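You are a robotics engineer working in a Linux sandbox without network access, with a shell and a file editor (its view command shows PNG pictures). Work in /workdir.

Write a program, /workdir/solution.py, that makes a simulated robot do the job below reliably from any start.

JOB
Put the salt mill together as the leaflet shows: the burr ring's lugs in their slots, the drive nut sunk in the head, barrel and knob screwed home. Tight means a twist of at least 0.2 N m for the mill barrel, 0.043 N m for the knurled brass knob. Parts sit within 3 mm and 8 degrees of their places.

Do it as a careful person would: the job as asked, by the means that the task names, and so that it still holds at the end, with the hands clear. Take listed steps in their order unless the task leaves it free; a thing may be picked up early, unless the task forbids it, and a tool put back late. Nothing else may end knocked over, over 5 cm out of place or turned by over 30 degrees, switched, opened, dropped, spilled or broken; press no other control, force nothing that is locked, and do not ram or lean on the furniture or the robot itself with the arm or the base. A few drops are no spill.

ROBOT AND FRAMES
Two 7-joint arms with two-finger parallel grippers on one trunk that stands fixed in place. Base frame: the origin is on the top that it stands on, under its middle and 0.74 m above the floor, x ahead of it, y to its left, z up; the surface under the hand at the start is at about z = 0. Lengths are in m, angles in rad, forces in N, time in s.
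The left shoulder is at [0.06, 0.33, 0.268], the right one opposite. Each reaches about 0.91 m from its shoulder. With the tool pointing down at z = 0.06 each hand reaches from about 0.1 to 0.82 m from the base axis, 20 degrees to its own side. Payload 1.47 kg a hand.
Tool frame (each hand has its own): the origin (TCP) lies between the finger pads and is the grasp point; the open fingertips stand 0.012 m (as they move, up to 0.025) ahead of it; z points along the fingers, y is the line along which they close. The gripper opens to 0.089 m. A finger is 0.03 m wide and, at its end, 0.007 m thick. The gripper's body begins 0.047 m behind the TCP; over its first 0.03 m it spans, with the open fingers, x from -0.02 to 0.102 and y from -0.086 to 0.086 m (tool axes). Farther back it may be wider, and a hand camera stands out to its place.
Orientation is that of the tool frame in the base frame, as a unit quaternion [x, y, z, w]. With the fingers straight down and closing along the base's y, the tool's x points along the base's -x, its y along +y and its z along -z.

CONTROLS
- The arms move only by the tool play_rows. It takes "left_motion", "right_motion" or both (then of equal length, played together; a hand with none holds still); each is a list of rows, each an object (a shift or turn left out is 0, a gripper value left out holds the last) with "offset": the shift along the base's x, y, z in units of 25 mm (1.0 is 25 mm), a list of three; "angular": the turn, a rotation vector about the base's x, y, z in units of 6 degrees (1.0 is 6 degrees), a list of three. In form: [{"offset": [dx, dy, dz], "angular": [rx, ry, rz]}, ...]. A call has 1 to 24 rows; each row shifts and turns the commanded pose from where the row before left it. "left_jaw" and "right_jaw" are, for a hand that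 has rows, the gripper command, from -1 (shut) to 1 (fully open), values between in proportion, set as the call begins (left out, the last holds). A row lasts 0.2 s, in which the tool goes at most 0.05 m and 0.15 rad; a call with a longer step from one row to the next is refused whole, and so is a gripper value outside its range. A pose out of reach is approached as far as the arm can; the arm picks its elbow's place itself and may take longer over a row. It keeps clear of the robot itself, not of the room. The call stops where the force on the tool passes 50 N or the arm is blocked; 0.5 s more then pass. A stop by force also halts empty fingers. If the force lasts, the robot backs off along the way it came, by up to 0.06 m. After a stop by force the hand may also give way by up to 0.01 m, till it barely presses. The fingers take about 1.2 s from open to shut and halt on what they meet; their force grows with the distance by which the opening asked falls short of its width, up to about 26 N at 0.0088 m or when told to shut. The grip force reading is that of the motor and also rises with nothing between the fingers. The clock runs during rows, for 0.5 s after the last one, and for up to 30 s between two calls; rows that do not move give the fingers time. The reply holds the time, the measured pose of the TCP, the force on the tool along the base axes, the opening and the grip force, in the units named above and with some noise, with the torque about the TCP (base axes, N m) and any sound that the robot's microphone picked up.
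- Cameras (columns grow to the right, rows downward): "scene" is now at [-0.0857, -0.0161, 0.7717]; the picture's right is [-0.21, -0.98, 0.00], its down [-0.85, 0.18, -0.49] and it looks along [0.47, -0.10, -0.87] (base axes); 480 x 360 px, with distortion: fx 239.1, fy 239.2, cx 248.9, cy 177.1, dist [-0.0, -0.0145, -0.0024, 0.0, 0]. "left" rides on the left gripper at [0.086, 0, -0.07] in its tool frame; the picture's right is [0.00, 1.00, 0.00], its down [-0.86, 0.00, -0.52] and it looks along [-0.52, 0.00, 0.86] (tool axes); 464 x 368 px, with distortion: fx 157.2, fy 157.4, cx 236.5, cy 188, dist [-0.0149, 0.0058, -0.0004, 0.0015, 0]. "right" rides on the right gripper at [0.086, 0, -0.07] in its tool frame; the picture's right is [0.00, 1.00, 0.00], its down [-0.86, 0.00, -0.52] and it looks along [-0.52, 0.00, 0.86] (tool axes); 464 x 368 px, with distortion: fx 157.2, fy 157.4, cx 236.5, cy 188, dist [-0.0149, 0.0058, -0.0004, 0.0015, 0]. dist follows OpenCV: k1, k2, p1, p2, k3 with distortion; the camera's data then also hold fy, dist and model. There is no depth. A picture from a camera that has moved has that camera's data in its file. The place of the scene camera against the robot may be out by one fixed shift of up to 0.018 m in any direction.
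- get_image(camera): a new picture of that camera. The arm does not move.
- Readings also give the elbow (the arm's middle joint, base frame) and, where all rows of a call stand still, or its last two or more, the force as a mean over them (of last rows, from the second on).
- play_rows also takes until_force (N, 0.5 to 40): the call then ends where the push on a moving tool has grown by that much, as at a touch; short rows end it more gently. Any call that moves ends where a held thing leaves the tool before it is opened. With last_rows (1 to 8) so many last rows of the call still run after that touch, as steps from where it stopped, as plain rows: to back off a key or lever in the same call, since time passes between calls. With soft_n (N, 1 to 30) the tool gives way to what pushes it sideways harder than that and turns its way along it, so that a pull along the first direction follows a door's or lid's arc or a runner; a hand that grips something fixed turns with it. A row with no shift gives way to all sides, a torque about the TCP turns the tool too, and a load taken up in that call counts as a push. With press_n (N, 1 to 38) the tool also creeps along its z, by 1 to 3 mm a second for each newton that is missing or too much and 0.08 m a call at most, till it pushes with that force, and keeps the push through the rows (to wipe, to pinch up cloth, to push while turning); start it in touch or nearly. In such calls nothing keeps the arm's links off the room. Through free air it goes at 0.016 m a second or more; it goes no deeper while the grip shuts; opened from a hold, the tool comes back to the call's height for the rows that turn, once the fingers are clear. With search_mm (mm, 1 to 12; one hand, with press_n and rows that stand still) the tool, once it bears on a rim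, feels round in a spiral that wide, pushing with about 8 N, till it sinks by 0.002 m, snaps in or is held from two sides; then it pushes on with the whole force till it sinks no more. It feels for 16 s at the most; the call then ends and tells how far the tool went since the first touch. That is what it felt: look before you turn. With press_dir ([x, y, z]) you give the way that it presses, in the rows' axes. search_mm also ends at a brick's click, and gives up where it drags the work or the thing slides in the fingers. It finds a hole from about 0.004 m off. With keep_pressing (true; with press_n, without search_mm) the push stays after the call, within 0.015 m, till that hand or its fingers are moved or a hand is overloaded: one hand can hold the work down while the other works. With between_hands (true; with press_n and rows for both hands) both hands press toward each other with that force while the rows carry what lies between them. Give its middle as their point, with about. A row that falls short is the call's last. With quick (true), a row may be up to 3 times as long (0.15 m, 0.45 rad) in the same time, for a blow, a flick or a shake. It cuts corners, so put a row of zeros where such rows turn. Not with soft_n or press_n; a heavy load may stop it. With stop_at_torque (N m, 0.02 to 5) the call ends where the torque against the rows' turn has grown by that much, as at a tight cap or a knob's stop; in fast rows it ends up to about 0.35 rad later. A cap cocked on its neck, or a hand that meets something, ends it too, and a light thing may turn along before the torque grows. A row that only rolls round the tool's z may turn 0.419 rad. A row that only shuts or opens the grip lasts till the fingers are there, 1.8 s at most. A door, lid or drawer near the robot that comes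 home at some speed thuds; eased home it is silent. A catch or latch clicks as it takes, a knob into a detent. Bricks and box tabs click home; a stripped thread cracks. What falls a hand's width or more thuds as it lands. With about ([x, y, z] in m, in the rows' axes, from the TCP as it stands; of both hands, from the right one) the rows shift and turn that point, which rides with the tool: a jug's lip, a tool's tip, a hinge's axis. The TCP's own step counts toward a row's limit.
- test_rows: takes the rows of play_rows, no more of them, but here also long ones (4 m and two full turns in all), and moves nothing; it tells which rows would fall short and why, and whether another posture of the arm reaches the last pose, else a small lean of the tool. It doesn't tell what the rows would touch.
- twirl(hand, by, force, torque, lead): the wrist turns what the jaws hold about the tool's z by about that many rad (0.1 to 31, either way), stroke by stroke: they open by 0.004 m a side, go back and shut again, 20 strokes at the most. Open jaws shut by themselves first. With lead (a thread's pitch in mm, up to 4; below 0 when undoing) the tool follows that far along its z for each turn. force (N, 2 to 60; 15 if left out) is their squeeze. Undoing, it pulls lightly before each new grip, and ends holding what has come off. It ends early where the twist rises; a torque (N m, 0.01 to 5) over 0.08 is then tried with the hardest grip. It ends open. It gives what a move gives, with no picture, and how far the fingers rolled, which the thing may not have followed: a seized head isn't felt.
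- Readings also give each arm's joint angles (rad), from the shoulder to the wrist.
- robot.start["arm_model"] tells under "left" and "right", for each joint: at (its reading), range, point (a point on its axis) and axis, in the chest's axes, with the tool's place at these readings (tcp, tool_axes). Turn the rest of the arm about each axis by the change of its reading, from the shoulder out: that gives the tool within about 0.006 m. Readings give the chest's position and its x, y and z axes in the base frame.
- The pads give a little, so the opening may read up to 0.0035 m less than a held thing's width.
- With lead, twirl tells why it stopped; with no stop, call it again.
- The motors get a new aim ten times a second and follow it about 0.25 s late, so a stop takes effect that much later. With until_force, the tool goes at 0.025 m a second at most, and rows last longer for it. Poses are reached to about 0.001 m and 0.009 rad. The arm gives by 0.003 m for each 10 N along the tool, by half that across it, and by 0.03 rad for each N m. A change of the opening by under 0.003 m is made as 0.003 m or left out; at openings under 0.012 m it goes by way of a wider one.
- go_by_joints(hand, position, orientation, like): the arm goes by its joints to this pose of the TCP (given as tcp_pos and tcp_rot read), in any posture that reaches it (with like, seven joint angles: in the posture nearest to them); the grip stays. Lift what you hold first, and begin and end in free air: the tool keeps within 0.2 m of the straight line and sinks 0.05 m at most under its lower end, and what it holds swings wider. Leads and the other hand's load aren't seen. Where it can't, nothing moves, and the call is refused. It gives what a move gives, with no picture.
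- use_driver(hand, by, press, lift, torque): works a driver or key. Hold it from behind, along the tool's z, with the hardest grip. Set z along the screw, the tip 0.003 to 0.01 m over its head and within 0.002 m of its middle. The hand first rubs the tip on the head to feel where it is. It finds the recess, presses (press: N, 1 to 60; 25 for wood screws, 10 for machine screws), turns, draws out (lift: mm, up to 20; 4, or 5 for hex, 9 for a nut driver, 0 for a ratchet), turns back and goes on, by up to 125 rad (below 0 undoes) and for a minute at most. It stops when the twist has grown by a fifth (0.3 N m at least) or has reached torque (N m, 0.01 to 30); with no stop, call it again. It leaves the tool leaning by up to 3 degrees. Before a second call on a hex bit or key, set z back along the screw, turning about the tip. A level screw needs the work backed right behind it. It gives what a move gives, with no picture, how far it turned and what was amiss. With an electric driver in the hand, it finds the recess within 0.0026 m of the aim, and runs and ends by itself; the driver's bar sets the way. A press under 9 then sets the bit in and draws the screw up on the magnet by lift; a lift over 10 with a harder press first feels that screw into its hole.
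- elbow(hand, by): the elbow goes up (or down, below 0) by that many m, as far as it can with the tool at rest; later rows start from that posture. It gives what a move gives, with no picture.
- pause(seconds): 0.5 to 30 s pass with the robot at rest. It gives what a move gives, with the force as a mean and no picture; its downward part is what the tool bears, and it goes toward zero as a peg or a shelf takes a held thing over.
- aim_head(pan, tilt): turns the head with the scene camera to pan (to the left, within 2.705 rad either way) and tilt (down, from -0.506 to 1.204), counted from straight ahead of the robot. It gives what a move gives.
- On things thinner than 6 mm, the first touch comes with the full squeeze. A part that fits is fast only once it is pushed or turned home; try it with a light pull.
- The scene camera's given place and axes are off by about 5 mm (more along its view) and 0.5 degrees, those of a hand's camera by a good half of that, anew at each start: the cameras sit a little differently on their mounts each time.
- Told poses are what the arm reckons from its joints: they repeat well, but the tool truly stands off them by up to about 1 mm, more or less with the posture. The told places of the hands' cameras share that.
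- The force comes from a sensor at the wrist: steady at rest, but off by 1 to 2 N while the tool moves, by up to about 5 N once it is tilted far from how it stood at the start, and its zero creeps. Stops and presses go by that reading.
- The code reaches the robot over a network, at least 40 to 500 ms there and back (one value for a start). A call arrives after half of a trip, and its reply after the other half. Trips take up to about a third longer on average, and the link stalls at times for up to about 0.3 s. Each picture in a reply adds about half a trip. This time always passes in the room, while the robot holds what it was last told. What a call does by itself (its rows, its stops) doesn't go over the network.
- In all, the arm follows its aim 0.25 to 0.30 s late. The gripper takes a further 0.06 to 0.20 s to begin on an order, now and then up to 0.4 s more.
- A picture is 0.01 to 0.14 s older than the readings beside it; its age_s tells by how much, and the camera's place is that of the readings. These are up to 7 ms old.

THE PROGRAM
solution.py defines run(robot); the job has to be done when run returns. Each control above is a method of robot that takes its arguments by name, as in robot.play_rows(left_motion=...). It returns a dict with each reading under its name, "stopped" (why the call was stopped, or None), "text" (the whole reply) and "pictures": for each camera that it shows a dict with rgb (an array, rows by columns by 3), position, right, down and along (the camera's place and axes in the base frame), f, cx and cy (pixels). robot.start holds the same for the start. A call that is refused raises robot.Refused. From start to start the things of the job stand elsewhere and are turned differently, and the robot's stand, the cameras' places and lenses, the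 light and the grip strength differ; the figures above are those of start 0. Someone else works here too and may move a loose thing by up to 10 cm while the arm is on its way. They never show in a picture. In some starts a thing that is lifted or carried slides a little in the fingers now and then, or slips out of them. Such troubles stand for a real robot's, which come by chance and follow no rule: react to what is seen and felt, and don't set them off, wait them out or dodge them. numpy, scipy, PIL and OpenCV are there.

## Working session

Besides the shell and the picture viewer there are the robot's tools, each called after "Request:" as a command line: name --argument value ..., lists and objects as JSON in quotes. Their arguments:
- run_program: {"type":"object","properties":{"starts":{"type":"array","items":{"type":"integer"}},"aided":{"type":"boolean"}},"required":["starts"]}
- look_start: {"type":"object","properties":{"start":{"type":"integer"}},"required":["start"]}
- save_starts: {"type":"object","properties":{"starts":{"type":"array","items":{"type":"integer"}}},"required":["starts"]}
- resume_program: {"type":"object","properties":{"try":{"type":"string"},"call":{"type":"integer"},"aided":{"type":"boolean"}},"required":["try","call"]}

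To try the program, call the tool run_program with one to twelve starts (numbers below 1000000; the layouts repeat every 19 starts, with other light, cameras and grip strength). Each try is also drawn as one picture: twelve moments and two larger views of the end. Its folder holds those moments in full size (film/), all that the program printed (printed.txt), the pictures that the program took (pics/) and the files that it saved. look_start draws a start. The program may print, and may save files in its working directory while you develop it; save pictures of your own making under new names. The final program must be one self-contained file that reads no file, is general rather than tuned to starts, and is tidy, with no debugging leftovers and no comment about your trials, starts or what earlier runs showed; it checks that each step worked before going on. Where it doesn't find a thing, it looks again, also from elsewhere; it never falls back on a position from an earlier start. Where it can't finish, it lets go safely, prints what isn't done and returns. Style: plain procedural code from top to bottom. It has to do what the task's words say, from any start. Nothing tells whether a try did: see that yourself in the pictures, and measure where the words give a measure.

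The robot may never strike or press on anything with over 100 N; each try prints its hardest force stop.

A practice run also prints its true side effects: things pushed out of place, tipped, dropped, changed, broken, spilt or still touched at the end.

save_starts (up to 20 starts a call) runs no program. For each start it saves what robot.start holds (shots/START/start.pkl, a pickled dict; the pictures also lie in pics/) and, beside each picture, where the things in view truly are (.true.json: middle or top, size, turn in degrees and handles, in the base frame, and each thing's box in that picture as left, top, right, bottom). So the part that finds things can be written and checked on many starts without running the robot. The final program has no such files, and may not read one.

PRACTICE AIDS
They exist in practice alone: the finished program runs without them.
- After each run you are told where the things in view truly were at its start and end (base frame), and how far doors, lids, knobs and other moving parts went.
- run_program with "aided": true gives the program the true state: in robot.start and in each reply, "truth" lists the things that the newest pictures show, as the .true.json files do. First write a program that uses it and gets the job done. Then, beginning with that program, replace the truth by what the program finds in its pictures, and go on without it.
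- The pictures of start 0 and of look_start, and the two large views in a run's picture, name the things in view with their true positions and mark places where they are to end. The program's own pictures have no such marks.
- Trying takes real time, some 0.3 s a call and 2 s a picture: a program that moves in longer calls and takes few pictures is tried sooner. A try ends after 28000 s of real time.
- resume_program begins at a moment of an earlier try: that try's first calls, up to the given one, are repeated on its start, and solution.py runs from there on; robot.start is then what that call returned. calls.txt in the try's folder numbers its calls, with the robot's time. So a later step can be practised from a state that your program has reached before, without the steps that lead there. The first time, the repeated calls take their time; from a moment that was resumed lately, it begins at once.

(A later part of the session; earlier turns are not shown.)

```bash
cd /workdir; cat src/c_vision.py src/d_find.py
```

```text
# ---------------------------------------------------------------- pictures

CAMERA = np.array([0.086, 0.0, -0.07])


def take_view(hand='right'):
    call('pause', seconds=0.5)
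    return view_of(call('get_image', camera=hand)['pictures'][hand], hand)


def view_of(picture, hand):
    """A hand camera's picture with its colour measures, its edges and the pixels that the gripper leaves free."""
    tcp, R = pose(hand)
    view = dict(picture, hand=hand, position=tcp + R @ CAMERA)
    rgb = picture['rgb'].astype(np.float32)
    r, g, b = np.moveaxis(np.log(cv2.GaussianBlur(rgb, (0, 0), 0.7) + 8), 2, 0)
    colour = np.dstack([g, r - b, r - g - 0.4 * (r - b)])
    gap = opening(hand) / 2
    end = finger_end(2 * gap)
    free = np.ones(r.shape, np.float32)
    free[int(project(view, tcp + R @ [0.026, 0, -0.042])[1]):] = 0
    for side in (-1, 1):
        for shape in ([(-1, 3), (11, 3), (-1, -45), (18, -45)], [(-1, -35), (26, -35), (50, -60), (0, -62)]):
            corners = [(x, side * (gap + y * MM), end + z * MM) for y, z in shape for x in (-0.018, 0.018)]
            cv2.fillConvexPoly(free, cv2.convexHull(project(view, tcp + corners @ R.T).astype(np.int32)), 0)
    view.update(colour=colour, free=free)
    sharp = cv2.GaussianBlur(rgb @ np.float32([[0.33, 1, 1], [0.33, 0, -1.3], [0.33, -1.3, 0]]) / 130, (0, 0), 0.7)
    view['slope'] = [cv2.Scharr(sharp, -1, 1 - k, k, scale=1 / 32) for k in (0, 1)]
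    return view


def camera(view):
    """The camera's place and axes, corrected by what is known about its mount."""
    axes, mount = np.c_[view['right'], view['down'], view['along']], S['mount'][view['hand']]
    return view['position'] + axes @ mount[:3], axes @ turned(mount[3:])


def project(view, points):
    eye, axes = camera(view)
    local = (points - eye) @ axes
    x, y = (np.clip(local[..., k] / np.maximum(local[..., 2], MM), -2.5, 2.5) for k in (0, 1))
    k1, k2, p1, p2, k3 = view['dist']
    rr = x * x + y * y
    gain = 1 + rr * (k1 + rr * (k2 + rr * k3))
    return np.stack([view['cx'] + view['f'] * (x * gain + 2 * p1 * x * y + p2 * (rr + 2 * x * x)),
                     view['cy'] + view['fy'] * (y * gain + 2 * p2 * x * y + p1 * (rr + 2 * y * y))], -1)


def sample(image, pixels, how=cv2.INTER_LINEAR):
    """The image at a two-dimensional array of pixel positions; zero outside it."""
    return cv2.remap(image, pixels.astype(np.float32), None, how)


def straight_edges(edges, base, axes):
    """Points on straight edges and on their mirror images, with the edges' directions there."""
    edges = np.vstack([edges, np.multiply(edges, [1, -1, 1])]) * MM @ axes.T
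    runs = edges[:, 1] - edges[:, 0]
    points = np.vstack([edges[:, 0] + k * runs for k in np.linspace(0.1, 0.9, 5)])
    return base + points, np.tile(runs / norm(runs)[:, None], (5, 1))


def outline(name, base, axes, eye):
    """Points on the edges of a part that can be seen from the eye, with the edges' directions there."""
    if name == 'nut' and abs(axes[2, 2]) < 0.3:
        return straight_edges(NUT_FLAT, base, axes)
    profile = PROFILE[name]
    eye = (eye - base) @ axes
    run = np.roll(profile, -1, 0) - profile
    normal = run[:, ::-1] * [1, -1] / norm(run)[:, None]
    points, tangents = [], []
    for i, (r, z) in enumerate(profile):
        a = np.linspace(0, 2 * np.pi, int(r / (0.3 * MM)), endpoint=False)
        rim = np.c_[np.cos(a), np.sin(a), 0 * a]
        before, after = (n[0] * (rim @ eye - r) + n[1] * (eye[2] - z) > 0 for n in normal[[i - 1, i]])
        if normal[i - 1] @ run[i] < 0:
            rim = rim[(before | after) if normal[i - 1] @ normal[i] < 0.4 else (before != after)]
            points.append(r * rim + z * UP)
            tangents.append(np.cross(UP, rim))
        reach = r * normal[i, 0] - normal[i, 1] * (eye[2] - z)
        if abs(reach) < normal[i, 0] * norm(eye[:2]):
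            along = profile[i] + np.arange(MM, norm(run[i]), 2 * MM)[:, None] * run[i] / norm(run[i])
            for side in (-1, 1):
                a = np.arctan2(eye[1], eye[0]) + side * np.arccos(reach / normal[i, 0] / norm(eye[:2]))
                plane = np.array([[np.cos(a), np.sin(a), 0], UP])
                points.append(along @ plane)
                tangents.append(np.tile(run[i] @ plane / norm(run[i]), (len(along), 1)))
    points, tangents = np.vstack(points), np.vstack(tangents)
    solid = cv2.fillPoly(np.zeros((700, 130), np.uint8), [np.round(profile * 4000).astype(np.int32) + [0, 2]], 1)
    rays = points[:, None] + ((eye - points) / norm(eye - points)[:, None])[:, None] * np.arange(1, 90)[:, None] * MM
    cells = np.dstack([norm(rays[..., :2]), rays[..., 2]]) * 4000 + [0, 2]
    seen = ~sample(cv2.erode(solid, None), cells, cv2.INTER_NEAREST).any(1)
    return base + points[seen] @ axes.T, tangents[seen] @ axes.T


def edge_support(view, points, tangents, shifts):
    """For each shift of an outline, how well edges in the picture follow it, from 0 to 1."""
    along = project(view, points + MM * tangents) - project(view, points)
    pixels = project(view, points + shifts[:, None])
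    weight = norm(along) * sample(view['free'], project(view, points)[None])[0]
    along /= norm(along)[:, None]
    gx, gy = (sample(slope, pixels, cv2.INTER_CUBIC) for slope in view['slope'])
    across = norm(gx * along[:, 1:] - gy * along[:, :1])
    strength = np.maximum(across - norm(gx * along[:, :1] + gy * along[:, 1:]), 0)
    return strength / (strength + 0.08) @ weight / (weight.sum() + 5)


def lattice(reach, count, ways=LEVEL):
    steps = np.linspace(-reach, reach, count)
    return np.dstack(np.meshgrid(steps, steps)).reshape(-1, 2) @ np.array(ways)


def fit(views, name, base, axes, reach, ways=LEVEL):
    """Shifts a part along two directions till its outline lies on the pictures' edges; also tells how well it does."""
    for shifts in lattice(reach, 2 * round(reach / MM) + 1, ways), lattice(0.6 * MM, 5, ways):
        support = np.mean([edge_support(view, *outline(name, base, axes, camera(view)[0]), shifts) for view in views], 0)
        base = base + shifts[support.argmax()]
    return base, support.max()


def fit_turn(views, name, base):
    """How an upright part is turned, by its slots, lugs or flats."""
    period, edges = MARKS[name]
    edges = np.vstack([edges @ about_z(a).T for a in range(0, 360, period)])
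    return max((about_z(a) for a in range(period)),
               key=lambda R: sum(edge_support(view, *straight_edges(edges, base, R), np.zeros((1, 3))) for view in views))


def in_view(view, middle, size):
    box = middle + size * np.vstack([np.eye(3), -np.eye(3)])
    return sample(view['free'], project(view, box)[None]).min() > 0.5


def calibrate(views, places, reach):
    """Finds the camera's true seat on its mount: the one with which all views agree on where the parts stand."""
    hand, names, sightings = views[0]['hand'], list(places), []
    for view in views:
        for k, name in enumerate(names):
            middle = places[name] + HEIGHT[name] / 2 * UP
            if in_view(view, middle, max(RADIUS[name], HEIGHT[name] / 2)) and norm((middle - view['position'])[:2]) < 0.25:
                base, support = fit([view], name, places[name], np.eye(3), reach)
                z = outline(name, base, np.eye(3), view['position'])[0][:, 2].mean()
                sightings.append((view, k, z, project(view, base + z * UP)))

    def misfit(x):
        S['mount'][hand] = x[:6]
        errors = [project(view, np.r_[x[6 + 2 * k:8 + 2 * k], z]) - pixel for view, k, z, pixel in sightings]
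        return np.r_[np.ravel(errors), x[:3] / 0.01, x[3:6] / 0.015]

    first = np.r_[S['mount'][hand], np.ravel([places[name][:2] for name in names])]
    best = optimize.least_squares(misfit, first, loss='cauchy', f_scale=0.7, x_scale=MM)
    S['mount'][hand] = best.x[:6]
    return {name: np.r_[best.x[6 + 2 * k:8 + 2 * k], 0] for k, name in enumerate(names)}


# ---------------------------------------------------------------- finding things

CELL = 2 * MM
GRID = np.stack(np.meshgrid(np.arange(-0.04, 0.72, CELL), np.arange(-0.76, 0.44, CELL), [0.0], indexing='ij'), -1)[:, :, 0]
MAP = GRID[::3, ::3]
LEAFLET_SLOPE = 2.0  # leaflets lean back, away from the robot

# Each part's material, the heights at which it is looked for, and its inner and outer radius there, all in mm.
LOOK = {'head': ('brown', [22], 0, 27), 'barrel': ('brown', [8, 28, 48], 0, 24), 'foot': ('brass', [18], 0, 28),
        'band': ('brass', [6], 22, 26), 'ring': ('white', [26], 7, 16), 'bush': ('dark', [16], 0, 17),
        'knob': ('brass', [13], 0, 9.5), 'spindle': ('white', [21], 0, 9), 'nut': ('steel', [15], 0, 9),
        'spring': ('steel', [9], 0, 5.5)}


def table_colour(views):
    patch = GRID[90:230:3, 230:450:3]
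    return np.median(np.vstack([sample(v['colour'], project(v, patch))[sample(v['free'], project(v, patch)) > 0.99]
                                for v in views]), 0)


def likeness(view, material):
    """For each pixel, from 0 to 1, how much it looks like the material, judged against the table's wood."""
    light, warm, red = np.moveaxis(view['colour'] - S['wood'], 2, 0)
    grey = [-warm / 0.4, 3 - abs(red) / 0.04]
    terms = {'brass': [warm / 0.16, -red / 0.04, 4 + red / 0.04], 'brown': [red / 0.06, 5 - red / 0.04, -light / 0.3],
             'white': grey + [light / 0.3], 'dark': grey + [-light / 0.35], 'steel': grey + [2.5 + light / 0.3],
             'grey': grey, 'wood': [3 - abs(warm) / 0.1, 3 - abs(red - 0.007) / 0.016]}
    return np.clip(np.min(terms[material], 0), 0, 1).astype(np.float32)


def layer(views, material, z):
    """The views' mean likeness to a material over the table at one height: only what is at that height is sharp."""
    total, weights = 0, 0.02
    for view in views:
        pixels = project(view, GRID + z * UP)
        weight = sample(view['free'], pixels) * (0.3 / norm(GRID - view['position'])) ** 4
        total, weights = total + weight * sample(likeness(view, material), pixels), weights + weight
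    return (total / weights).astype(np.float32)


def spread(image, mask):
    return cv2.filter2D(image, -1, (mask / mask.sum()).astype(np.float32))


def raised(name):
    return SEAT[name] if name in S['done'] else 0.0


def round_scores(views, name):
    """For each place on the table, how much it looks as if this part stood there."""
    material, heights, inner, outer = LOOK[name]
    x, y = np.mgrid[-20:21, -20:21] * CELL / MM
    r = np.hypot(x, y)
    rim = abs(r - max(outer + 7, 17)) < 4
    image = np.prod([layer(views, material, z * MM + raised(name)) for z in heights], 0)
    beside = [spread(image, rim & (abs(wrapped(heading([x, y]) - a)) < 9)) for a in range(0, 360, 12)]
    return spread(image, (r >= inner) & (r <= outer)) - (np.mean if outer > 20 else np.max)(beside, 0)


def resting(name, spot, direction, lean):
    """The pose of a part that rests with its thick part over a spot."""
    axes = leaning(direction, lean)
    height = REST_HEIGHT if (name, lean) == ('spindle', 90) else lowest_point(name, axes) + raised(name)
    return at_height(spot - axes[:, 2] * (0.011 if name == 'spindle' else HEIGHT[name] / 2), height), axes


def filled(views, name, poses, shifts):
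    """For each pose and shift, the share of a part's shape that the views show in its colour."""
    profile = PROFILE[name]
    skin = [(r, 0, z) for a, b in zip(profile, profile[1:]) if b[1] > a[1]
            for r, z in np.linspace(a, b, int(norm(b - a) / 0.008) + 2)]
    skin = np.vstack([skin @ about_z(a) for a in range(0, 360, 45)]) * [0.9, 0.9, 1]
    images = [likeness(view, 'steel' if name == 'spindle' else LOOK[name][0]) for view in views]
    return np.array([np.mean([sample(image, project(view, base + skin @ axes.T + shifts[:, None]))
                              for image, view in zip(images, views)], (0, 2)) for base, axes in poses])


def rough_poses(views, name, spot, lean):
    """The spots and directions at which a part with this lean best fills its colour."""
    count = 1 if lean % 180 == 0 else max(round(HEIGHT[name] / MM), 24)
    shifts = lattice(0.024 if name == 'barrel' else max(RADIUS[name] / 3, 0.006), 7)
    shares = filled(views, name, [resting(name, spot, 360 * k / count, lean) for k in range(count)], shifts)
    best = shares.max(1)
    peaks = np.flatnonzero(best == ndimage.maximum_filter1d(best, count // 8 + 1 if count > 24 else 1, mode='wrap'))
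    return [(spot + shifts[shares[k].argmax()], 360 * k / count) for k in peaks if best[k] >= 0.7 * best.max()]


def best_pose(views, name, spot, leans):
    """Of all the ways in which a part can rest near a spot, the one that the views bear out best."""
    def tried(spot, direction, lean, reach):
        base, axes = resting(name, spot, direction, lean)
        found, support = fit(views, name, base, axes, reach)
        if name == 'spring':  # its coils give no clean outline
            support *= 0.5 + filled(views, name, [(found, axes)], np.zeros((1, 3))).item()
        elif lean and name not in S['fallen']:
            support *= 0.85
        return support, direction, lean, tuple(spot + found - base)

    results = sorted(tried(*rough, lean, max(RADIUS[name] / 4, 0.003))
                     for lean in leans for rough in rough_poses(views, name, spot, lean))
    for step in np.array([1, 0.5, 0.25]) * min(0.3 / HEIGHT[name], 8):
        results += [tried(np.array(spot), direction + change, lean, 0.002)
                    for _, direction, lean, spot in results[-4:] if lean % 180 for change in (-step, step)]
        results.sort()
    dbg('poses', name, results)
    support, direction, lean, spot = results[-1]
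    return support, resting(name, np.array(spot), direction, lean)


def covered(names, margin):
    """The places on the table that lie under these known things."""
    places = np.zeros(GRID.shape[:2], np.uint8)
    for x, y, radius, _ in (post for name in names for post in posts(name)):
        row, column = np.round(([x, y] - GRID[0, 0, :2]) / CELL)
        cv2.circle(places, (int(column), int(row)), round((radius + margin) / CELL), 1, -1)
    return places > 0


def recognise(views, name, count, leans, where='on the free table'):
    """The pose in which the nearest few of these views show a part, away from the other known things, or None."""
    scores, own = round_scores(views, name), 'mill' if name in S['done'] else name
    if where == 'at its place':
        scores = (scores + 0.25) * covered([own], 0.025)
    elif where == 'on the free table':
        scores *= np.kron(ndimage.maximum_filter(S['heights'], 3) == 0, np.ones((3, 3)))[:len(GRID)]
    scores[covered(set(S['at']) - {own, 'rest'}, 3 * MM)] = 0
    best, found = 0.14, None
    for _ in range(4):
        spot, score = GRID.reshape(-1, 3)[scores.argmax()], scores.max()
        if score < 0.15 or best > 0.35 or found and where == 'at its place':
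            break
        scores[norm(GRID - spot) < max(0.02, 1.5 * RADIUS[name])] = 0
        near = sorted((view for view in views if in_view(view, at_height(spot, raised(name) + 0.02), 0.015)),
                      key=lambda view: norm(view['position'] - spot))
        if near:
            support, placed = best_pose(near[:count], name, spot, leans)
            dbg('cand', name, spot, score, support, placed)
            if support * score ** 0.6 > best:
                best, found = support * score ** 0.6, placed
    return found


def height_map(views):
    """An upper bound on the height of what stands at each place: rays that end on bare wood pass only free air."""
    bare = []
    for view in views:
        wood = ndimage.binary_opening((likeness(view, 'wood') * view['free']) > 0.3, iterations=2)
        labels, _ = ndimage.label(wood)
        bare.append(np.uint8(wood & (np.bincount(labels.ravel())[labels] > 3000)))
    filled = np.array([np.all([sample(mask, project(view, MAP + z * UP), cv2.INTER_NEAREST) == 0
                               for view, mask in zip(views, bare)], 0) for z in np.arange(0.002, 0.28, 0.01)])
    filled[:2] |= filled[2]
    heights = 0.01 * filled.cumprod(0).sum(0)
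    leaflets = ndimage.binary_dilation(ndimage.binary_opening(heights > 0, np.ones((1, 40))), iterations=5)
    leaflets &= (MAP[..., 0] > 0.42) & (heights > 0)
    return np.where(leaflets, np.minimum(heights, LEAFLET_SLOPE * 3 * CELL * leaflets.cumsum(0)), heights)
```

```bash
cd /workdir; cat src/e_plan.py; cat dev/build.sh dev/debug.py
```

```text
# ---------------------------------------------------------------- keeping clear

MIDDLE = (0.33, -0.06, 0)  # of the room in which both hands work well


def posts(name):
    """Upright cylinders (x, y, radius, height) that cover a known thing."""
    base, axes = S['at'][name]
    if name == 'mill':
        return [(*base[:2], RADIUS[part], SEAT[part] + HEIGHT[part]) for part in S['done']]
    if name == 'rest':
        return [(*(base + k * axes[:, 2])[:2], 0.024, 0.028) for k in np.linspace(-0.05, 0.13, 10)]
    if abs(axes[2, 2]) > 0.99:
        return [(*base[:2], RADIUS[name] + (0.005 if name == 'ring' else 0), HEIGHT[name])]
    return [(*(base + k * axes[:, 2])[:2], RADIUS[name], base[2] + lowest_point(name, -axes)) for k in np.arange(0, HEIGHT[name], 0.008)]


def update_map():
    """Takes the known parts out of the height map, and works out the distance from each point to what is left."""
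    S['heights'][covered(S['at'], 0.015)[::3, ::3] & (S['heights'] < 0.2)] = 0
    air = np.arange(0, 0.6, 0.01) > np.where(S['heights'] > 0, S['heights'] + MM, -1)[..., None]
    S['distance'] = ndimage.distance_transform_edt(air, [3 * CELL, 3 * CELL, 0.01])


def room(balls, skip=()):
    """How far each ball (x, y, z, radius) stays from everything on the table."""
    cells = (balls[:, :3] - GRID[0, 0]) / [3 * CELL, 3 * CELL, 0.01]
    gaps = ndimage.map_coordinates(S['distance'], cells.T, order=1, mode='nearest') - CELL
    for x, y, radius, height in (post for name in S['at'] if name not in skip for post in posts(name)):
        gaps = np.minimum(gaps, np.hypot(np.maximum(norm(balls[:, :2] - [x, y]) - radius, 0),
                                         np.maximum(balls[:, 2] - height, 0)))
    return gaps - balls[:, 3]


def hand_room(hand, p, R, width, skip=(), q=None):
    """The least distance from the hand, its load and, given joint angles, its forearm to anything else."""
    gap, end = width / 2 / MM, finger_end(width) / MM
    half = [(x, gap + y, end - z, r) for x in (-11, 0, 11) for y, z, r in ((3.5, 4, 4.5), (4.5, 15, 5.5), (6, 28, 7))]
    half += [(0, gap + 13, end - 45, 15), (0, gap + 28, end - 60, 14), (0, gap / 2 + 48, -72, 16), (0, 33, -69, 23),
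             (0, 11, -69, 23), (0, 22, -100, 32), (-40, 12, -100, 20), (88, 8, -82, 22)]
    balls = np.array(half + [(x, -y, z, r) for x, y, z, r in half] + [(52, 0, -90, 18), (0, 0, -140, 43), (0, 0, -190, 47)]) * MM
    if S['held'][hand]:
        name, base, axes = S['held'][hand]
        rims = [about_z(a) @ [RADIUS[name], 0, z] for a in range(0, 360, 45) for z in np.linspace(0, HEIGHT[name], 4)]
        balls = np.vstack([balls, np.c_[base + rims @ axes.T, np.zeros(len(rims))]])
    balls[:, :3] = p + balls[:, :3] @ R.T
    if q is not None:
        elbow, wrist, _, flange = forward(hand, q)[2][3:]
        balls = np.vstack([balls, np.c_[[flange, wrist, (2 * wrist + elbow) / 3, elbow], [0.055] * 4]])
    bulky = balls[balls[:, 3] > 0.01]
    table, wall = bulky[:, 2], GRID[-1, 0, 0] - bulky[:, 0]
    other_arm, mast = norm(bulky[:, :2] - stand(hand)[:2] * [1, -1]) - 0.13, norm(bulky[:, :2]) - 0.04
    return min(room(balls, skip).min(), (np.min([table, wall, other_arm, mast], 0) - bulky[:, 3]).min())


def lowest(hand, p, R):
    """The height over the table of the fingers' ends or of the load, whichever hangs lower."""
    height = p[2] + 0.025 * R[2, 2] - 0.015 * abs(R[2, 0])
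    if S['held'][hand]:
        name, base, axes = S['held'][hand]
        height = min(height, (p + R @ base)[2] - lowest_point(name, R @ axes))
    return height


def hover(hand, p, height):
    """A point over p that the arm reaches with ease."""
    foot = at_height(stand(hand), max(height, p[2]))
    way = at_height(p, foot[2]) - foot
    return p if p[2] > height - 0.02 else foot + way * np.clip(norm(way), 0.2, 0.62) / norm(way)


def swing(hand, p, R, q):
    reply = call('go_by_joints', hand=hand, position=list(p), orientation=list(Rotation.from_matrix(R).as_quat()), like=list(q))
    S['aim'][hand] = pose(hand) if reply['stopped'] else (p, R)
    if reply['stopped']:
        raise RuntimeError(reply['stopped'])


def travel(hand, p, R, q):
    """Takes the hand to a pose: straight if that way is free, else across by the joints, no higher than needed."""
    start, axes = S['aim'][hand]
    if norm(turn_of(R @ axes.T)) < 1 and norm(p - start) < 0.25:
        path = straight((start, axes), (p, R), 0.012)
        gaps = [hand_room(hand, *step, opening(hand)) for step in [(start, axes)] + path]
        if min(gaps) > min(0.015, 0.8 * gaps[0], 0.8 * gaps[-1]) and 'every row' in tested([(p, R)], hand):
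            follow(straight((start, axes), (p, R), 0.035), hand)
            return True
    best = None
    for height in np.arange(0.08 if S['held'][hand] else 0.17, 0.39, 0.03):
        up, over = hover(hand, start, height), hover(hand, p, height)
        if S['held'][hand] and over[2] > up[2] + 0.03:
            over = at_height(p + (up - p) * min(1, 0.15 / (norm((up - p)[:2]) + MM)), up[2])
        first, last = inverse(hand, up, axes, joints(hand)), inverse(hand, over, R, q)
        if first is not None and last is not None:
            way = [(*forward(hand, k)[:2], k) for k in np.linspace(first, last, 30)]
            gap = min(min(hand_room(hand, *step, opening(hand), q=k), lowest(hand, *step) - 0.005) for *step, k in way)
            if best is None or gap > best[0]:
                best = gap, up, over, last
            if gap > 0.03:
                break
    if best is None or best[0] < 0.005:
        return False
    _, up, over, last = best
    move_to(up, hand)
    swing(hand, over, R, last)
    corner = at_height(over, max(over[2], p[2])), R
    if 'every row' not in tested([corner, (p, R)], hand):
        return False
    follow(straight((over, R), corner) + straight(corner, (p, R), 0.035), hand)
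    return True


def ranked(hand, options, width, skip):
    """The usable ones of some poses (p, R, merit), best first, each with its joint angles."""
    usable = []
    for p, R, merit in options:
        if hand_room(hand, p, R, width, skip) < 2 * MM:
            continue
        q = inverse(hand, p, R)
        if q is None or inverse(hand, hover(hand, p, 0.25), R, q) is None:
            continue
        gap = min(hand_room(hand, p, R, width, skip, q),
                  *(hand_room(hand, k, R, width, skip) for k in np.linspace(p + 0.03 * UP, hover(hand, p, 0.25), 4)))
        limits = S['arm'][hand]['range']
        cramped = np.maximum(0.3 - np.minimum(q - limits[:, 0], limits[:, 1] - q), 0).sum() + max(0.4 - abs(q[5]), 0)
        if gap > 2 * MM:
            usable.append((merit + 2 * np.log(min(gap / 0.025, 1)) - 0.15 * q[6] ** 2 - 0.1 * q[4] ** 2 - 4 * cramped, p, R, q))
    return sorted(usable, key=lambda option: -option[0])


def approach(hand, usable, above=0.0):
    """Brings the hand over the best pose that the robot truly reaches, and gives the TCP's place in it, or None."""
    for _, p, R, q in usable[:12]:
        if 'no clear posture' in tested([(p, R)], hand):
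            continue
        try:
            if travel(hand, p + above * UP, R, q) and 'every row' in tested([(p, R)], hand):
                return p
        except S['robot'].Refused:
            continue
    return None


def rise(hand, height):
    """Takes the hand up as far toward this height as its posture allows."""
    p, R = S['aim'][hand]
    for goal in np.linspace(hover(hand, p, height), p, 4, endpoint=False):
        if 'every row' in tested([(goal, R)], hand):
            move_to(goal, hand)
            return


def parking(hand):
    side = np.sign(stand(hand)[1])
    return stand(hand) + [0, side * 0.27, 0.36], tool(-90 * side)


def park(hand):
    p, R = parking(hand)
    if norm(pose(hand)[0] - p) > 0.01:
        rise(hand, 0.3)
        swing(hand, p, R, inverse(hand, p, R))


def spot_merits(spots, name):
    """How good places are for a part: clear of everything else, and where both arms get at it."""
    low, high = (room(np.c_[spots + z * UP, 0 * spots[:, 0]], [name]) for z in (0.005, 0.12))
    handy = (abs(norm(spots - stand('right')) - 0.42) < 0.15) & (abs(spots[:, 0] - 0.31) < 0.135)
    handy &= (norm(spots - stand('left')) > (0.39 if name == 'foot' else 0.25)) & (norm(spots - stand('left')) < 0.7)
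    return handy + np.minimum(low, 0.09) + np.minimum(low, 0.05) + 0.5 * np.minimum(high, 0.14) - 0.15 * norm(spots - MIDDLE)


def free_spots(name):
    spots = GRID[::5, ::5].reshape(-1, 3)
    return spots[np.argsort(-spot_merits(spots, name))[:90:3]]
#!/bin/sh
cd /workdir; cat src/a_head.py src/p_parts.py src/b_robot.py src/c_vision.py src/d_find.py src/e_plan.py src/f_steps.py > dev/main.py; cat dev/main.py dev/debug.py $1 > solution.py

# ================= development only
import pickle,time,traceback
np.set_printoptions(precision=2,suppress=True,linewidth=250,legacy='1.25')
LOG=open('log.txt','w'); D={'n':0,'T':{}}
def log(*a): print(*a,file=LOG,flush=True)
_call=call
def call(control,**a):
    import sys
    f=sys._getframe(1); st=[]
    while f and f.f_code.co_name!='run': st.append(f.f_code.co_name); f=f.f_back
    st=[x for x in st[::-1] if x not in('do_step','follow','move_to','take_view','<listcomp>','dbg')]
    try: r=_call(control,**a)
    except Exception as e: log('REFUSED',control,'/'.join(st),e); raise
    D['n']+=1
    for t in r.get('truth') or []:
        if t['name'] not in('ball knob','pin rest'): D['T'][t['name'].split()[-1]]=t
    h=a.get('hand') or ('left' if 'left_motion' in a else 'right')
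    if control=='get_image':
        keep={k:S.get(k) for k in('at','done','held','mount','wood')}
        pickle.dump({**S['now'],**r,'S':keep,'T':dict(D['T'])},open('%04d_%d_%s.pkl'%(D['n'],len(S['done']),st[-2] if st[-1:]==['look_down'] else st[-1] if st else 'x'),'wb'))
    elif control=='test_rows':
        if 'every row' not in r['text']: log(' ',D['n'],'test',r['text'][:200].replace('\n',' '))
    elif control!='pause':
        p,R=pose(h); x=[l[:140] for l in r['text'].split('\n') if not l.startswith(('left_','right_','time','chest','head pan','right joints','left joints','truth','stops so'))]
        x=['TOUCH' if 'as much as was asked' in l else l for l in x]
        log(' ',D['n'],'t%.0f'%r['time'],h[0],'/'.join(st[-3:]),np.round(p*1000,1),'y%.0f t%.0f'%(yaw_of(R),np.degrees(np.arctan2(-R[2,0],-R[2,2]))),'F',*r[h+'_wrist_force'],'Mz',r[h+'_moment'][2],'w%.1f'%(opening(h)*1000),'q3 %.1f q7 %.1f'%tuple(joints(h)[[2,6]]),'up%.1f'%(above_seat()*1000) if S['held']['right'] else '',slid(h),*x)
    return r
def slid(h):
    if not S['held'][h] or S['held'][h][0] not in D['T']: D['sl']=None; return ''
    n=S['held'][h][0]; b,A=load(h); t=D['T'][n]; d=(np.array(t['centre'])-b-A[:,2]*HEIGHT[n]/2)@pose(h)[1]*1000; a=t['tilt']-np.degrees(np.arccos(min(1,A[2,2])))
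    old,D['sl']=D.get('sl'),np.r_[d,a/1.5]
    return 'off(%.0f %.0f %.0f %.0f)'%(*d,a)
def tru(n):
    t=D['T'].get(n); return t and '(%.0f,%.0f y%.0f t%.0f z%.0f)'%(*np.array(t['centre'][:2])*1000,t['yaw'],t['tilt'],t['foot_top_z'][0]*1000)
def lean(A): return np.degrees(np.arccos(np.clip(A[2,2],-1,1)))
def dbg(k,*a):
    try: dbg_(k,*a)
    except Exception: log('DBG',traceback.format_exc())
def dbg_(k,*a):
    if k=='poses': pass
    elif k=='cand':
        n,spot,sc,su,(b,A)=a; log('  cand',n,(b+A[:,2]*HEIGHT[n]/2)[:2]*1000,'lean %.0f sc %.2f su %.2f q %.2f'%(lean(A),sc,su,su*sc**.6),tru(n))
    elif k=='mill':
        c=S['at']['mill'][0]; n=S['done'][-1]; f,s=fit([a[1]],n,at_height(c,SEAT[n]),np.eye(3),.003)
        log('MILL',a[0],c[:2]*1000,'true',tru(a[0]),'|',n,(f-c)[:2]*1000,'%.2f'%s,tru(n),'spindle',tru('spindle'),'slots %.0f'%heading(S['at']['mill'][1][:,0]))
    elif k=='pre': log('PRE',a[0],middle_of(a[0])*1000,'yaw %.0f'%heading(S['at'][a[0]][1][:,0 if S['at'][a[0]][1][2,2]>.7 else 2]),'true',tru(a[0]),'oblique',a[1]@pose()[1]*1000,'%.2f'%a[2])
    elif k=='over':
        b,A=load(); n=S['held']['right'][0]; m='barrel' if 'barrel' in S['done'] else 'foot'; c=S['at']['mill'][0]+SEAT[m]*UP; g,t=fit([a[0]],m,c,np.eye(3),.003)
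        log('OVER',n,b*1000,a[1]*1000,'%.2f'%a[2],'true',tru(n),'mill',in_view(a[0],c+.02*UP,.03),(g-c)@pose()[1]*1000,'%.2f'%t)
    elif k=='seated':
        n=a[0]; v=take_view(); c=S['at']['mill'][0]+SEAT[n]*UP; f,s=fit([v],n,c,np.eye(3),.01,(UP,pose()[1][:,1]/5))
        log('SEATED',n,(f-c)*1000,'%.2f'%s,tru(n))
    elif k=='trouble': log('TROUBLE',S['done'][-1:],a[0])
    elif k=='fatal': log('FATAL',traceback.format_exc())
    else: log(k.upper(),*a)
_run=run
def run(robot):
    try: _run(robot)
    except Exception: log('CRASH',traceback.format_exc()); print('crash')
    log('END',*[n+str(tru(n)) for n in PROFILE])
```

```bash
cd /workdir; sed -n 1,290p src/f_steps.py
```

```text
# ---------------------------------------------------------------- looking

# Places of the right hand's camera (x, y, z) and the tool's yaw for an overview of the table.
STATIONS = [(0.36, -0.30, 0.26, 90), (0.36, -0.53, 0.26, 240), (0.20, -0.54, 0.26, 60), (0.56, -0.56, 0.35, 180),
            (0.56, -0.33, 0.35, 180), (0.56, -0.10, 0.35, 180), (0.56, 0.15, 0.35, 200), (0.36, 0.17, 0.27, 270),
            (0.36, -0.07, 0.26, 0), (0.19, 0.06, 0.26, 290), (0.17, -0.13, 0.26, 30), (0.23, -0.30, 0.26, 330)]


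def overview(least_height):
    views = []
    rise('right', 0.26)
    set_jaws(0.089)
    for x, y, z, yaw in STATIONS:
        R = tool(yaw, -15)
        p = np.array([x, y, max(z, least_height)]) - R @ CAMERA
        try:
            swing('right', p, R, inverse('right', p, R))
        except S['robot'].Refused:
            continue
        views.append(take_view())
    return views


def note(name, found):
    S['at'].pop(name, None)
    if found:
        S['at'][name] = found
        if name == 'spindle' and found[0][2] > REST_HEIGHT - MM:
            S['at']['rest'] = found
    return bool(found)


def survey():
    """Looks the table over, calibrates the camera on the parts, and maps what else stands there."""
    views = overview(0)
    S['wood'] = table_colour(views)
    for name in ('head', 'barrel', 'foot', 'band', 'ring', 'bush', 'knob'):
        note(name, recognise(views, name, 1, [0]))
    places = {name: base for name, (base, _) in S['at'].items()}
    for reach in (0.012, 0.003):
        places = calibrate(views, places, reach)
    S['at'] = {}
    for name in LOOK:
        note(name, recognise(views, name, 3, LEANS[name]))
    missing = [name for name in LOOK if name not in S['at']]
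    higher = overview(0.35) if missing else []
    for name in missing:
        note(name, recognise(higher, name, 3, LEANS[name]))
    S['heights'] = height_map(views)
    update_map()


def look_down(point, yaw=None):
    """A view from as straight over a point as the right hand can get."""
    way = at_height(point - stand(), 0)
    yaw, choosy = (heading(way) + 180, 1) if yaw is None else (yaw, 3)
    options = []
    for distance, farthest in ((0.13, 0.74), (0.17, 0.7), (0.23, 0.66), (0.3, 0.6)):
        eye = point - way * max(0, 1 - farthest / norm(way)) + distance * UP
        options += [(eye - tool(yaw + a) @ CAMERA, tool(yaw + a), -choosy * abs(a) / 60 - 25 * distance) for a in range(-180, 180, 30)]
    approach('right', ranked('right', options, opening(), ()))
    return take_view()


def look_round(point):
    """Slanting views of a point from four sides."""
    yaws = heading(point - stand()) + np.array([45, 135, 225, 315])
    return [look_down(point - about_z(yaw) @ [0.09, 0, 0], yaw) for yaw in yaws]


def middle_of(name):
    base, axes = S['at'][name]
    return base + axes[:, 2] * HEIGHT[name] / 2


def upright(name):
    return S['at'][name][1][2, 2] > 0.99


def look_closely(name):
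    """Takes a loose part's exact pose from straight above, and from all sides if it may have fallen over."""
    for _ in range(3):
        spot = at_height(middle_of(name), posts(name)[0][3])
        doubtful = name in S['fallen'] or not (upright(name) or name == 'spindle')
        views = [look_down(spot)] + (look_round(spot) if doubtful else [])
        if not note(name, recognise(views, name, len(views), LEANS[name], 'at its place')):
            return False
        if norm((middle_of(name) - spot)[:2]) < 0.015 and (doubtful or upright(name) or name == 'spindle'):
            if name in MARKS and upright(name):
                S['at'][name] = S['at'][name][0], fit_turn(views[:1], name, S['at'][name][0])
            return True
    return False


def search_table(name, where):
    """Looks the whole table over for a part, and notes anew where the other loose parts are."""
    views = overview(0.38 if where == 'anywhere' else 0.35)
    for other in [part for part in LOOK if part in S['at']]:
        note(other, recognise(views, other, 3, LEANS[other]) or S['at'][other])
    found = note(name, recognise(views, name, 3, LEANS[name], where))
    update_map()
    return found


def search_mill(name):
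    """Looks whether a part has come to rest on the mill."""
    measure_mill()
    spot = at_height(S['at']['mill'][0], SEAT[name] + 0.01)
    views = [look_down(spot + HEIGHT[name] * UP)] + look_round(spot + HEIGHT[name] * UP)
    for reach, ways in ((0.011, (UP, 0 * UP)), (0.003, LEVEL), (0.003, (UP, 0 * UP))):
        spot, support = fit(views, name, spot, np.eye(3), reach, ways)
    dbg('onmill', name, spot, support)
    return note(name, support > 0.22 and (spot, fit_turn(views[:1], name, spot) if name in MARKS else np.eye(3)))


def locate(name):
    if not (name in S['at'] and look_closely(name)
            or search_table(name, 'on the free table') and look_closely(name)
            or S['done'] and search_mill(name)
            or search_table(name, 'anywhere') and look_closely(name)):
        raise LookupError('the %s is nowhere to be seen' % name)


def measure_mill():
    """Finds the mill's axis from straight above, by the last wide part that was put on."""
    name = [part for part in S['done'] if part in ('foot', 'barrel', 'band', 'head')][-1]
    for _ in range(3):
        spot, slots = S['at']['mill']
        view = look_down(at_height(spot, SEAT[name] + HEIGHT[name]))
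        seen = recognise([view], name, 1, [0], 'at its place')
        found = seen or recognise(overview(0.38), name, 3, [0])
        if not found:
            break
        S['at']['mill'] = at_height(found[0], 0), fit_turn([view], name, found[0]) if seen and len(S['done']) < 4 else slots
        dbg('mill', name, view)
        if seen and norm(S['at']['mill'][0] - spot) < 0.01:
            return
    raise LookupError('the mill is not seen standing')


# ---------------------------------------------------------------- taking and putting down

def grasps(hand, name, tilts, yaws=None, ignored=()):
    """The usable poses for gripping a loose part; the tilts come in the order in which they are wanted."""
    base, axes = S['at'][name]
    width, height = (GRIP if upright(name) else BELLY)[name]
    if yaws is None:
        yaws = heading(axes[:, 0]) + (np.arange(30, 360, 60) if name == 'nut' else np.arange(0, 360, 15))
    options = []
    for tilt in tilts:
        side, end = np.sign(tilt), finger_end(width)
        for yaw in yaws if abs(axes[2, 2]) > 0.99 else [heading(axes[:, 2]) + 180 * (tilt > 0)]:
            R = tool(yaw, tilt)
            p = base + height * axes[:, 2] - R @ ([0.008 * side, 0, end] if upright(name) else [0, 0, end - 0.008])
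            corner = p + R @ [0.015 * side, 0, end]
            if corner[2] < MM and tilt:
                p = p + R[:, 0] * (MM - corner[2]) / R[2, 0]
            options.append((p, R, -0.6 * tilts.index(tilt)))
    beneath = [] if base[2] - lowest_point(name, axes) < 2 * MM else ['mill' if upright(name) else 'rest']
    return ranked(hand, options, width + 0.016, [name, *beneath, *ignored])


def lower_round(hand, name, p):
    """Lowers the open fingers round a part."""
    if p is None:
        raise RuntimeError('the %s hand cannot get at the %s' % (hand, name))
    if move_to(p, hand, 0.005, until_force=5) and pose(hand)[0][2] > p[2] + 0.002:
        raise RuntimeError('the fingers met something on their way to the %s' % name)


def shut_on(hand, name, width, leeway=0.004):
    set_jaws(0, hand)
    if not -0.004 < opening(hand) - width < leeway:
        raise RuntimeError('the grip on the %s failed' % name)


def take(hand, name, usable):
    """Grips a loose part and lifts it clear. False if the hand gets to none of these grips."""
    width = (GRIP if upright(name) else BELLY)[name][0]
    base, axes = S['at'][name]
    set_jaws(width + 0.016, hand)
    p = approach(hand, usable, 0.04)
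    if p is None:
        return False
    found, support = fit([take_view(hand)], name, base, axes, 0.009)
    dbg('pre', name, found - base, support)
    if norm(found - base) > (0.0035 if hand == 'right' else 0.009) or support < 0.15:
        raise RuntimeError('the %s is no longer where it was' % name)
    lower_round(hand, name, p)
    shut_on(hand, name, width, 0.004 if upright(name) else 0.012)
    p, R = pose(hand)
    del S['at'][name]
    if abs(axes[2, 2]) < 0.99:
        axes = about_z(wrapped(yaw_of(R) - heading(axes[:, 2]), 180)) @ axes
    S['held'][hand] = name, (base - p) @ R * [1, 0, 1], R.T @ axes
    move_by(0.04 * UP, hand, 0.01)
    return True


def load(hand='right'):
    """The pose of the part in the hand."""
    (p, R), (_, base, axes) = pose(hand), S['held'][hand]
    return p + R @ base, R @ axes


def settings(hand, spot, yaws=range(0, 360, 15), tilts=(-90, 90)):
    """Poses (p, R, merit) in which the hand holds its part on the spot: upright if this range of tilts
    nearly allows it, else lying so that the right hand can tip it up next."""
    name, base, axes = S['held'][hand]
    tilt = np.degrees(np.arctan2(-axes[0, 2], -axes[2, 2]))
    lying = abs(tilt - np.clip(tilt, *tilts)) > (35 if name in ('head', 'foot', 'band') else 18)
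    if lying:
        tilt -= np.sign(tilt) * HALF_WAY.get(name, 90)
    options = []
    for yaw in yaws:
        R = tool(yaw, np.clip(tilt, *tilts) if abs(tilt) > 1 else 0)
        tipping = spot + RADIUS[name] * UP + 0.02 * UP, tool(heading(R @ axes[:, 2]), -50), 0
        for merit, *_ in ranked('right', [tipping], opening(hand) + 0.016, ()) if lying else [[0]]:
            options.append((spot + lowest_point(name, R @ axes) * UP - R @ base, R, merit))
    return options


def let_go(hand='right'):
    S['held'][hand] = None
    set_jaws(opening(hand) + 0.014, hand)
    move_by(0.04 * UP, hand, 0.015)


def put_down(hand):
    """Sets the part in the hand on a free spot: the spindle lying, any other as upright as it gets."""
    name = S['held'][hand][0]
    for tilts in [(0, 0)] if name == 'spindle' else [(-55, 40), (-48, 35)]:
        for spot in free_spots(name):
            p = approach(hand, ranked(hand, settings(hand, spot, tilts=tilts), opening(hand) + 0.014, ()), 0.04)
            if p is not None:
                move_to(p - 0.003 * UP, hand, 0.0025, until_force=4)
                base, axes = load(hand)
                axes = about_z(heading(axes[:, 0])) if axes[2, 2] > 0.7 else axes
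                S['at'][name] = at_height(base, lowest_point(name, axes)), axes
                let_go(hand)
                return
    raise RuntimeError('there is no free spot for the %s' % name)


def fetch(name):
    """Moves a part to a free spot, with whichever hand gets at it. False if neither does."""
    tilts = (0, 20, -20, 35, -35) if upright(name) else (-52, -45, 38, -35, 28, -2, 2)
    for hand in ('right', 'left'):
        usable = grasps(hand, name, tilts)
        if usable and hand == 'left':
            park('right')
        taken = usable and take(hand, name, usable)
        if taken:
            put_down(hand)
        park('left')
        if taken:
            return True
    return False


def ring_yaws():
    """The tool's yaws for gripping the ring from which its lugs can be brought to the foot's slots."""
    spot, slots = S['at']['mill']
    offset = heading(S['at']['ring'][1][:, 0]) - heading(slots[:, 0])
    turns = [tool(yaw, SLANT) for yaw in range(0, 360, 15)]
    usable = ranked('right', [(spot + 0.034 * UP - R @ [0.008, 0, 0.024], R, 0) for R in turns], 0.05, ['mill'])
    return [yaw_of(R) + offset + a for merit, _, R, _ in usable if merit > usable[0][0] - 1.5 for a in (0, 180)]


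def job_grasps(name):
    """The grips from which the right hand can put a part straight onto the mill."""
    if not upright(name):
        return grasps('right', name, {'spindle': (-38, -45, -28, -18, 15, 25), 'spring': (-50, -45)}.get(name, ()))
    if name in ('spindle', 'spring', 'ring'):
        return grasps('right', name, [SLANT], ring_yaws() if name == 'ring' else None)
    return grasps('right', name, [0])


def neighbours(spot, name):
    """The other loose parts near a spot, first those that are most in the way."""
    gaps = {other: norm((middle_of(other) - spot)[:2]) - RADIUS[other] - posts(other)[0][3] / 2
            for other in LOOK if other in S['at'] and other not in (name, 'spindle')}
    return [other for other in sorted(gaps, key=gaps.get) if gaps[other] < 0.08]


def make_room(spot, name):
    for other in neighbours(spot, name):
        locate(other)
```

```bash
cd /workdir; sed -n 291,570p src/f_steps.py
```

```text
        if fetch(other):
            return
    raise RuntimeError('the hands cannot get at the %s' % name)


def pick_up(name):
    """Gets a part into the right hand, held the way its step needs."""
    for _ in range(7):
        locate(name)
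        if take('right', name, job_grasps(name)):
            return
        if not fetch(name):
            make_room(middle_of(name), name)
    raise RuntimeError('the %s cannot be gripped' % name)


# ---------------------------------------------------------------- the steps

def above_seat():
    return load()[0][2] - SEAT[S['held']['right'][0]]


def feel_down():
    """Lowers the part in the hand till it meets something, and tells how far it is above its seat."""
    move_by(-(above_seat() + 0.003) * UP, step=0.002, until_force=3)
    return above_seat()


def press(newtons):
    """Pushes down with this force and gives way to the side."""
    for _ in range(4):
        way = (force() - S['unloaded'] - newtons * UP) * [0.25, 0.25, 0.45] * MM
        if norm(way) < 1.2 * MM:
            break
        move_by(way * min(1, 0.008 / norm(way)), step=0.003)


def check_before_lowering(name):
    """Makes sure that the mill is still under the hand, and allows for a part that has slid down in the fingers."""
    view = take_view()
    base, axes = load()
    found, support = fit([view], name, base, axes, 0.008, (UP, pose()[1][:, 1] / 4))
    dbg('over', view, found - base, support)
    if support > 0.25 and found[2] < base[2] - 0.002:
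        S['held']['right'] = name, S['held']['right'][1] + (found - base)[2] * pose()[1][2], S['held']['right'][2]
    part = 'barrel' if 'barrel' in S['done'] else 'foot'
    seat = at_height(S['at']['mill'][0], SEAT[part])
    if in_view(view, seat + 0.02 * UP, 0.03) and fit([view], part, seat, np.eye(3), 0.003)[1] < 0.15:
        raise RuntimeError('the mill is no longer where it was')


def thread_on(name):
    """Carries the part in the hand over the mill and lowers it, feeling round if it sticks."""
    spot, slots = S['at']['mill']
    yaws = range(0, 360, 15)
    if name == 'ring':
        yaws = yaw_of(pose()[1]) + heading(slots[:, 0]) - heading(load()[1][:, 0]) + np.array([0, 180])
    usable = ranked('right', settings('right', at_height(spot, SEAT[name]), yaws), opening() + 0.014, ['mill'])
    if approach('right', usable, max(post[3] for post in posts('mill')) + 0.015 - SEAT[name]) is None:
        put_down('right')
        make_room(spot, name)
        raise RuntimeError('there was no room round the mill')
    check_before_lowering(name)
    S['unloaded'] = force()
    centre = S['aim']['right'][0]
    spiral = [about_z(a) @ [r, 0, 0] for r, n in ((0, 1), (0.0013, 6), (0.0026, 10)) for a in np.arange(n) * 360 / n]
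    least, untried = feel_down(), list(spiral)
    while least > SLACK[name]:
        if not untried:
            raise RuntimeError('the %s sticks %.0f mm above its seat' % (name, least / MM))
        move_to(at_height(centre + untried.pop(0), S['aim']['right'][0][2] + 0.003), step=0.003)
        height = feel_down()
        if height < least - 0.002:
            untried = list(spiral)
        least = min(least, height)


def stroke():
    """How far the wrist can still turn clockwise."""
    return np.degrees(2.3 - joints()[6])


def reach_for(name):
    """Brings the right hand's open fingers round a part that sits on top of its thread."""
    width, height = GRIP[name]
    p = at_height(S['at']['mill'][0], SEAT[name] + 0.003 + height + finger_end(width))
    options = [(p, about_z(a) @ tool(yaw_of(pose()[1])), -abs(a) / 20) for a in range(-180, 180, 30)]
    set_jaws(width + 0.014)
    lower_round('right', name, approach('right', ranked('right', options, opening(), ['mill']), 0.05))


def regrip(name, lift=0.0):
    """Opens, turns the wrist back for a new clockwise stroke, and shuts again."""
    set_jaws(GRIP[name][0] + 0.011)
    twist(stroke() - FULL_STROKE, 22, -lift)
    S['unloaded'], S['idle'] = force(), S['now']['right_moment'][2]
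    shut_on('right', name, GRIP[name][0])


def rewind():
    """Lifts the part in the hand a little, turns it back for a full clockwise stroke, and sets it on again."""
    move_by(0.002 * UP)
    twist(stroke() - FULL_STROKE, 10)
    feel_down()


def torque():
    return S['now']['right_moment'][2] - S['idle']


def set_foot():
    """Stands the foot where there is room to build on it."""
    for moves in range(7):
        locate('foot')
        here, best = spot_merits(np.array([S['at']['foot'][0], free_spots('foot')[0]]), 'foot')
        if upright('foot') and here > best - 0.02 * (1 + moves):
            S['at']['mill'] = S['at'].pop('foot')
            return
        if not fetch('foot'):
            make_room(middle_of('foot'), 'foot')
    raise RuntimeError('the foot cannot be set up')


def seat_ring():
    """Turns the ring to and fro on the foot's collar till its lugs sink into the slots."""
    for angle in (8, -16, 24, -32, 44, -56):
        if above_seat() < 0.004:
            break
        move_by(-0.0015 * UP)
        twist(angle, 2, centre=load()[0])
        feel_down()
    if above_seat() > 0.004:
        raise RuntimeError("the ring's lugs do not find their slots")


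def screw_barrel():
    """Screws the barrel home. It is pressed down meanwhile, so that the foot grips the table."""
    reach_for('barrel')
    for _ in range(7):
        regrip('barrel', 0.0015)
        press(9)
        reached = 0
        if twist(stroke() - 30, 10, 0.0015, stop_at_torque=0.12):
            press(20)
            twist(30, 2)
            reached = torque()
            dbg('torque', reached)
        press(0)
        if reached > BARREL_TORQUE:
            return
    raise RuntimeError('the barrel does not get tight')


def sink_nut():
    """Turns the nut under a light push till it drops onto the spindle's square and then into the head."""
    for _ in range(10):
        if above_seat() < 0.002:
            return
        if stroke() < 50:
            rewind()
        press(4)
        twist(50, 2)
        feel_down()
    raise RuntimeError('the nut does not sink into the head')


def start_knob():
    """Gives the knob a first turn, so that its thread holds it."""
    rewind()
    press(2)
    twist(stroke(), 10, 0.001)


def hold_head():
    """Grips the head from the side with the left hand."""
    park('right')
    spot = at_height(S['at']['mill'][0], SEAT['head'] + 0.013)
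    bearing = heading(spot - stand('left'))
    options = [(spot - 0.008 * tool(bearing + a, tilt)[:, 2], tool(bearing + a, tilt), tilt / 10 - abs(a) / 60)
               for a in range(-50, 51, 10) for tilt in (65, 75)]
    set_jaws(0.085, 'left')
    lower_round('left', 'head', approach('left', ranked('left', options, 0.085, ['mill']), 0.08))
    shut_on('left', 'head', GRIP['head'][0])


def screw_knob():
    """Screws the knob home while the left hand holds the head, and with it the spindle."""
    hold_head()
    spot = at_height(S['at']['mill'][0], SEAT['knob'] + 0.004)
    view = look_down(spot + HEIGHT['knob'] * UP, yaw_of(pose('left')[1]) + 180)
    found, support = fit([view], 'knob', spot, np.eye(3), 0.006)
    dbg('knob', found - spot, support)
    if support < 0.15:
        raise RuntimeError('the knob is not on top of the mill')
    S['at']['mill'] = at_height(found, 0), S['at']['mill'][1]
    reach_for('knob')
    for _ in range(18):
        regrip('knob')
        if twist(stroke() - 30, 4, stop_at_torque=0.04):
            for _ in range(15):
                twist(3, 2)
                dbg('torque', torque())
                if torque() > KNOB_TORQUE:
                    return
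    raise RuntimeError('the knob does not get tight')


def do_step(step):
    if step == 'foot':
        set_foot()
        return
    measure_mill()
    if step in PROFILE:
        if not S['held']['right']:
            pick_up(step)
        thread_on(step)
    if step == 'ring':
        seat_ring()
    elif step == 'screwing of the barrel':
        screw_barrel()
    elif step == 'nut':
        sink_nut()
    elif step == 'knob':
        start_knob()
    elif step == 'screwing of the knob':
        screw_knob()
    let_go()
    dbg('seated', step.split()[-1])


def free_hands(keep=None):
    """Leaves both hands open and clear. What one still holds is put down, what it has lost counts as fallen."""
    for hand in ('right', 'left'):
        name = S['held'][hand] and S['held'][hand][0]
        if name:
            call('pause', seconds=1.5)
            if opening(hand) > min(GRIP[name][0], BELLY[name][0]) - 0.0035:
                if name != keep:
                    put_down(hand)
                continue
            S['held'][hand] = None
            S['fallen'].add(name)
        if norm(pose(hand)[0] - parking(hand)[0]) > 0.01:
            set_jaws(opening(hand) + 0.014, hand)
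            rise(hand, pose(hand)[0][2] + 0.06)
        if hand == 'right' and norm(pose('left')[0] - parking('left')[0]) > 0.01:
            park('right')
    park('left')


def run(robot):
    S.update(robot=robot, now=robot.start, at={}, done=[], fallen=set(), held=dict.fromkeys(HANDS),
             heights=np.zeros(MAP.shape[:2]), mount={hand: np.zeros(6) for hand in HANDS})
    S['arm'] = {hand: {key: np.array(value, float) for key, value in robot.start['arm_model'][hand].items()} for hand in HANDS}
    S['aim'] = {hand: pose(hand) for hand in HANDS}
    steps, setbacks = STEPS, 0
    try:
        park('left')
        survey()
        while steps and setbacks < 6:
            try:
                do_step(steps[0])
                if steps[0] in PROFILE:
                    S['done'].append(steps[0])
                steps, setbacks = steps[1:], 0
            except (RuntimeError, robot.Refused) as trouble:
                print('%s: %s' % (steps[0], trouble))
                dbg('trouble', str(trouble))
                setbacks += 1
                free_hands('spindle' if setbacks % 2 else None)
    except (LookupError, RuntimeError, robot.Refused) as trouble:
        print(trouble)
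        dbg('fatal')
    try:
        free_hands()
        park('right')
    except (RuntimeError, robot.Refused) as trouble:
        print(trouble)
    print('Not done: ' + ', '.join(steps) if steps else 'The salt mill is assembled.')
```

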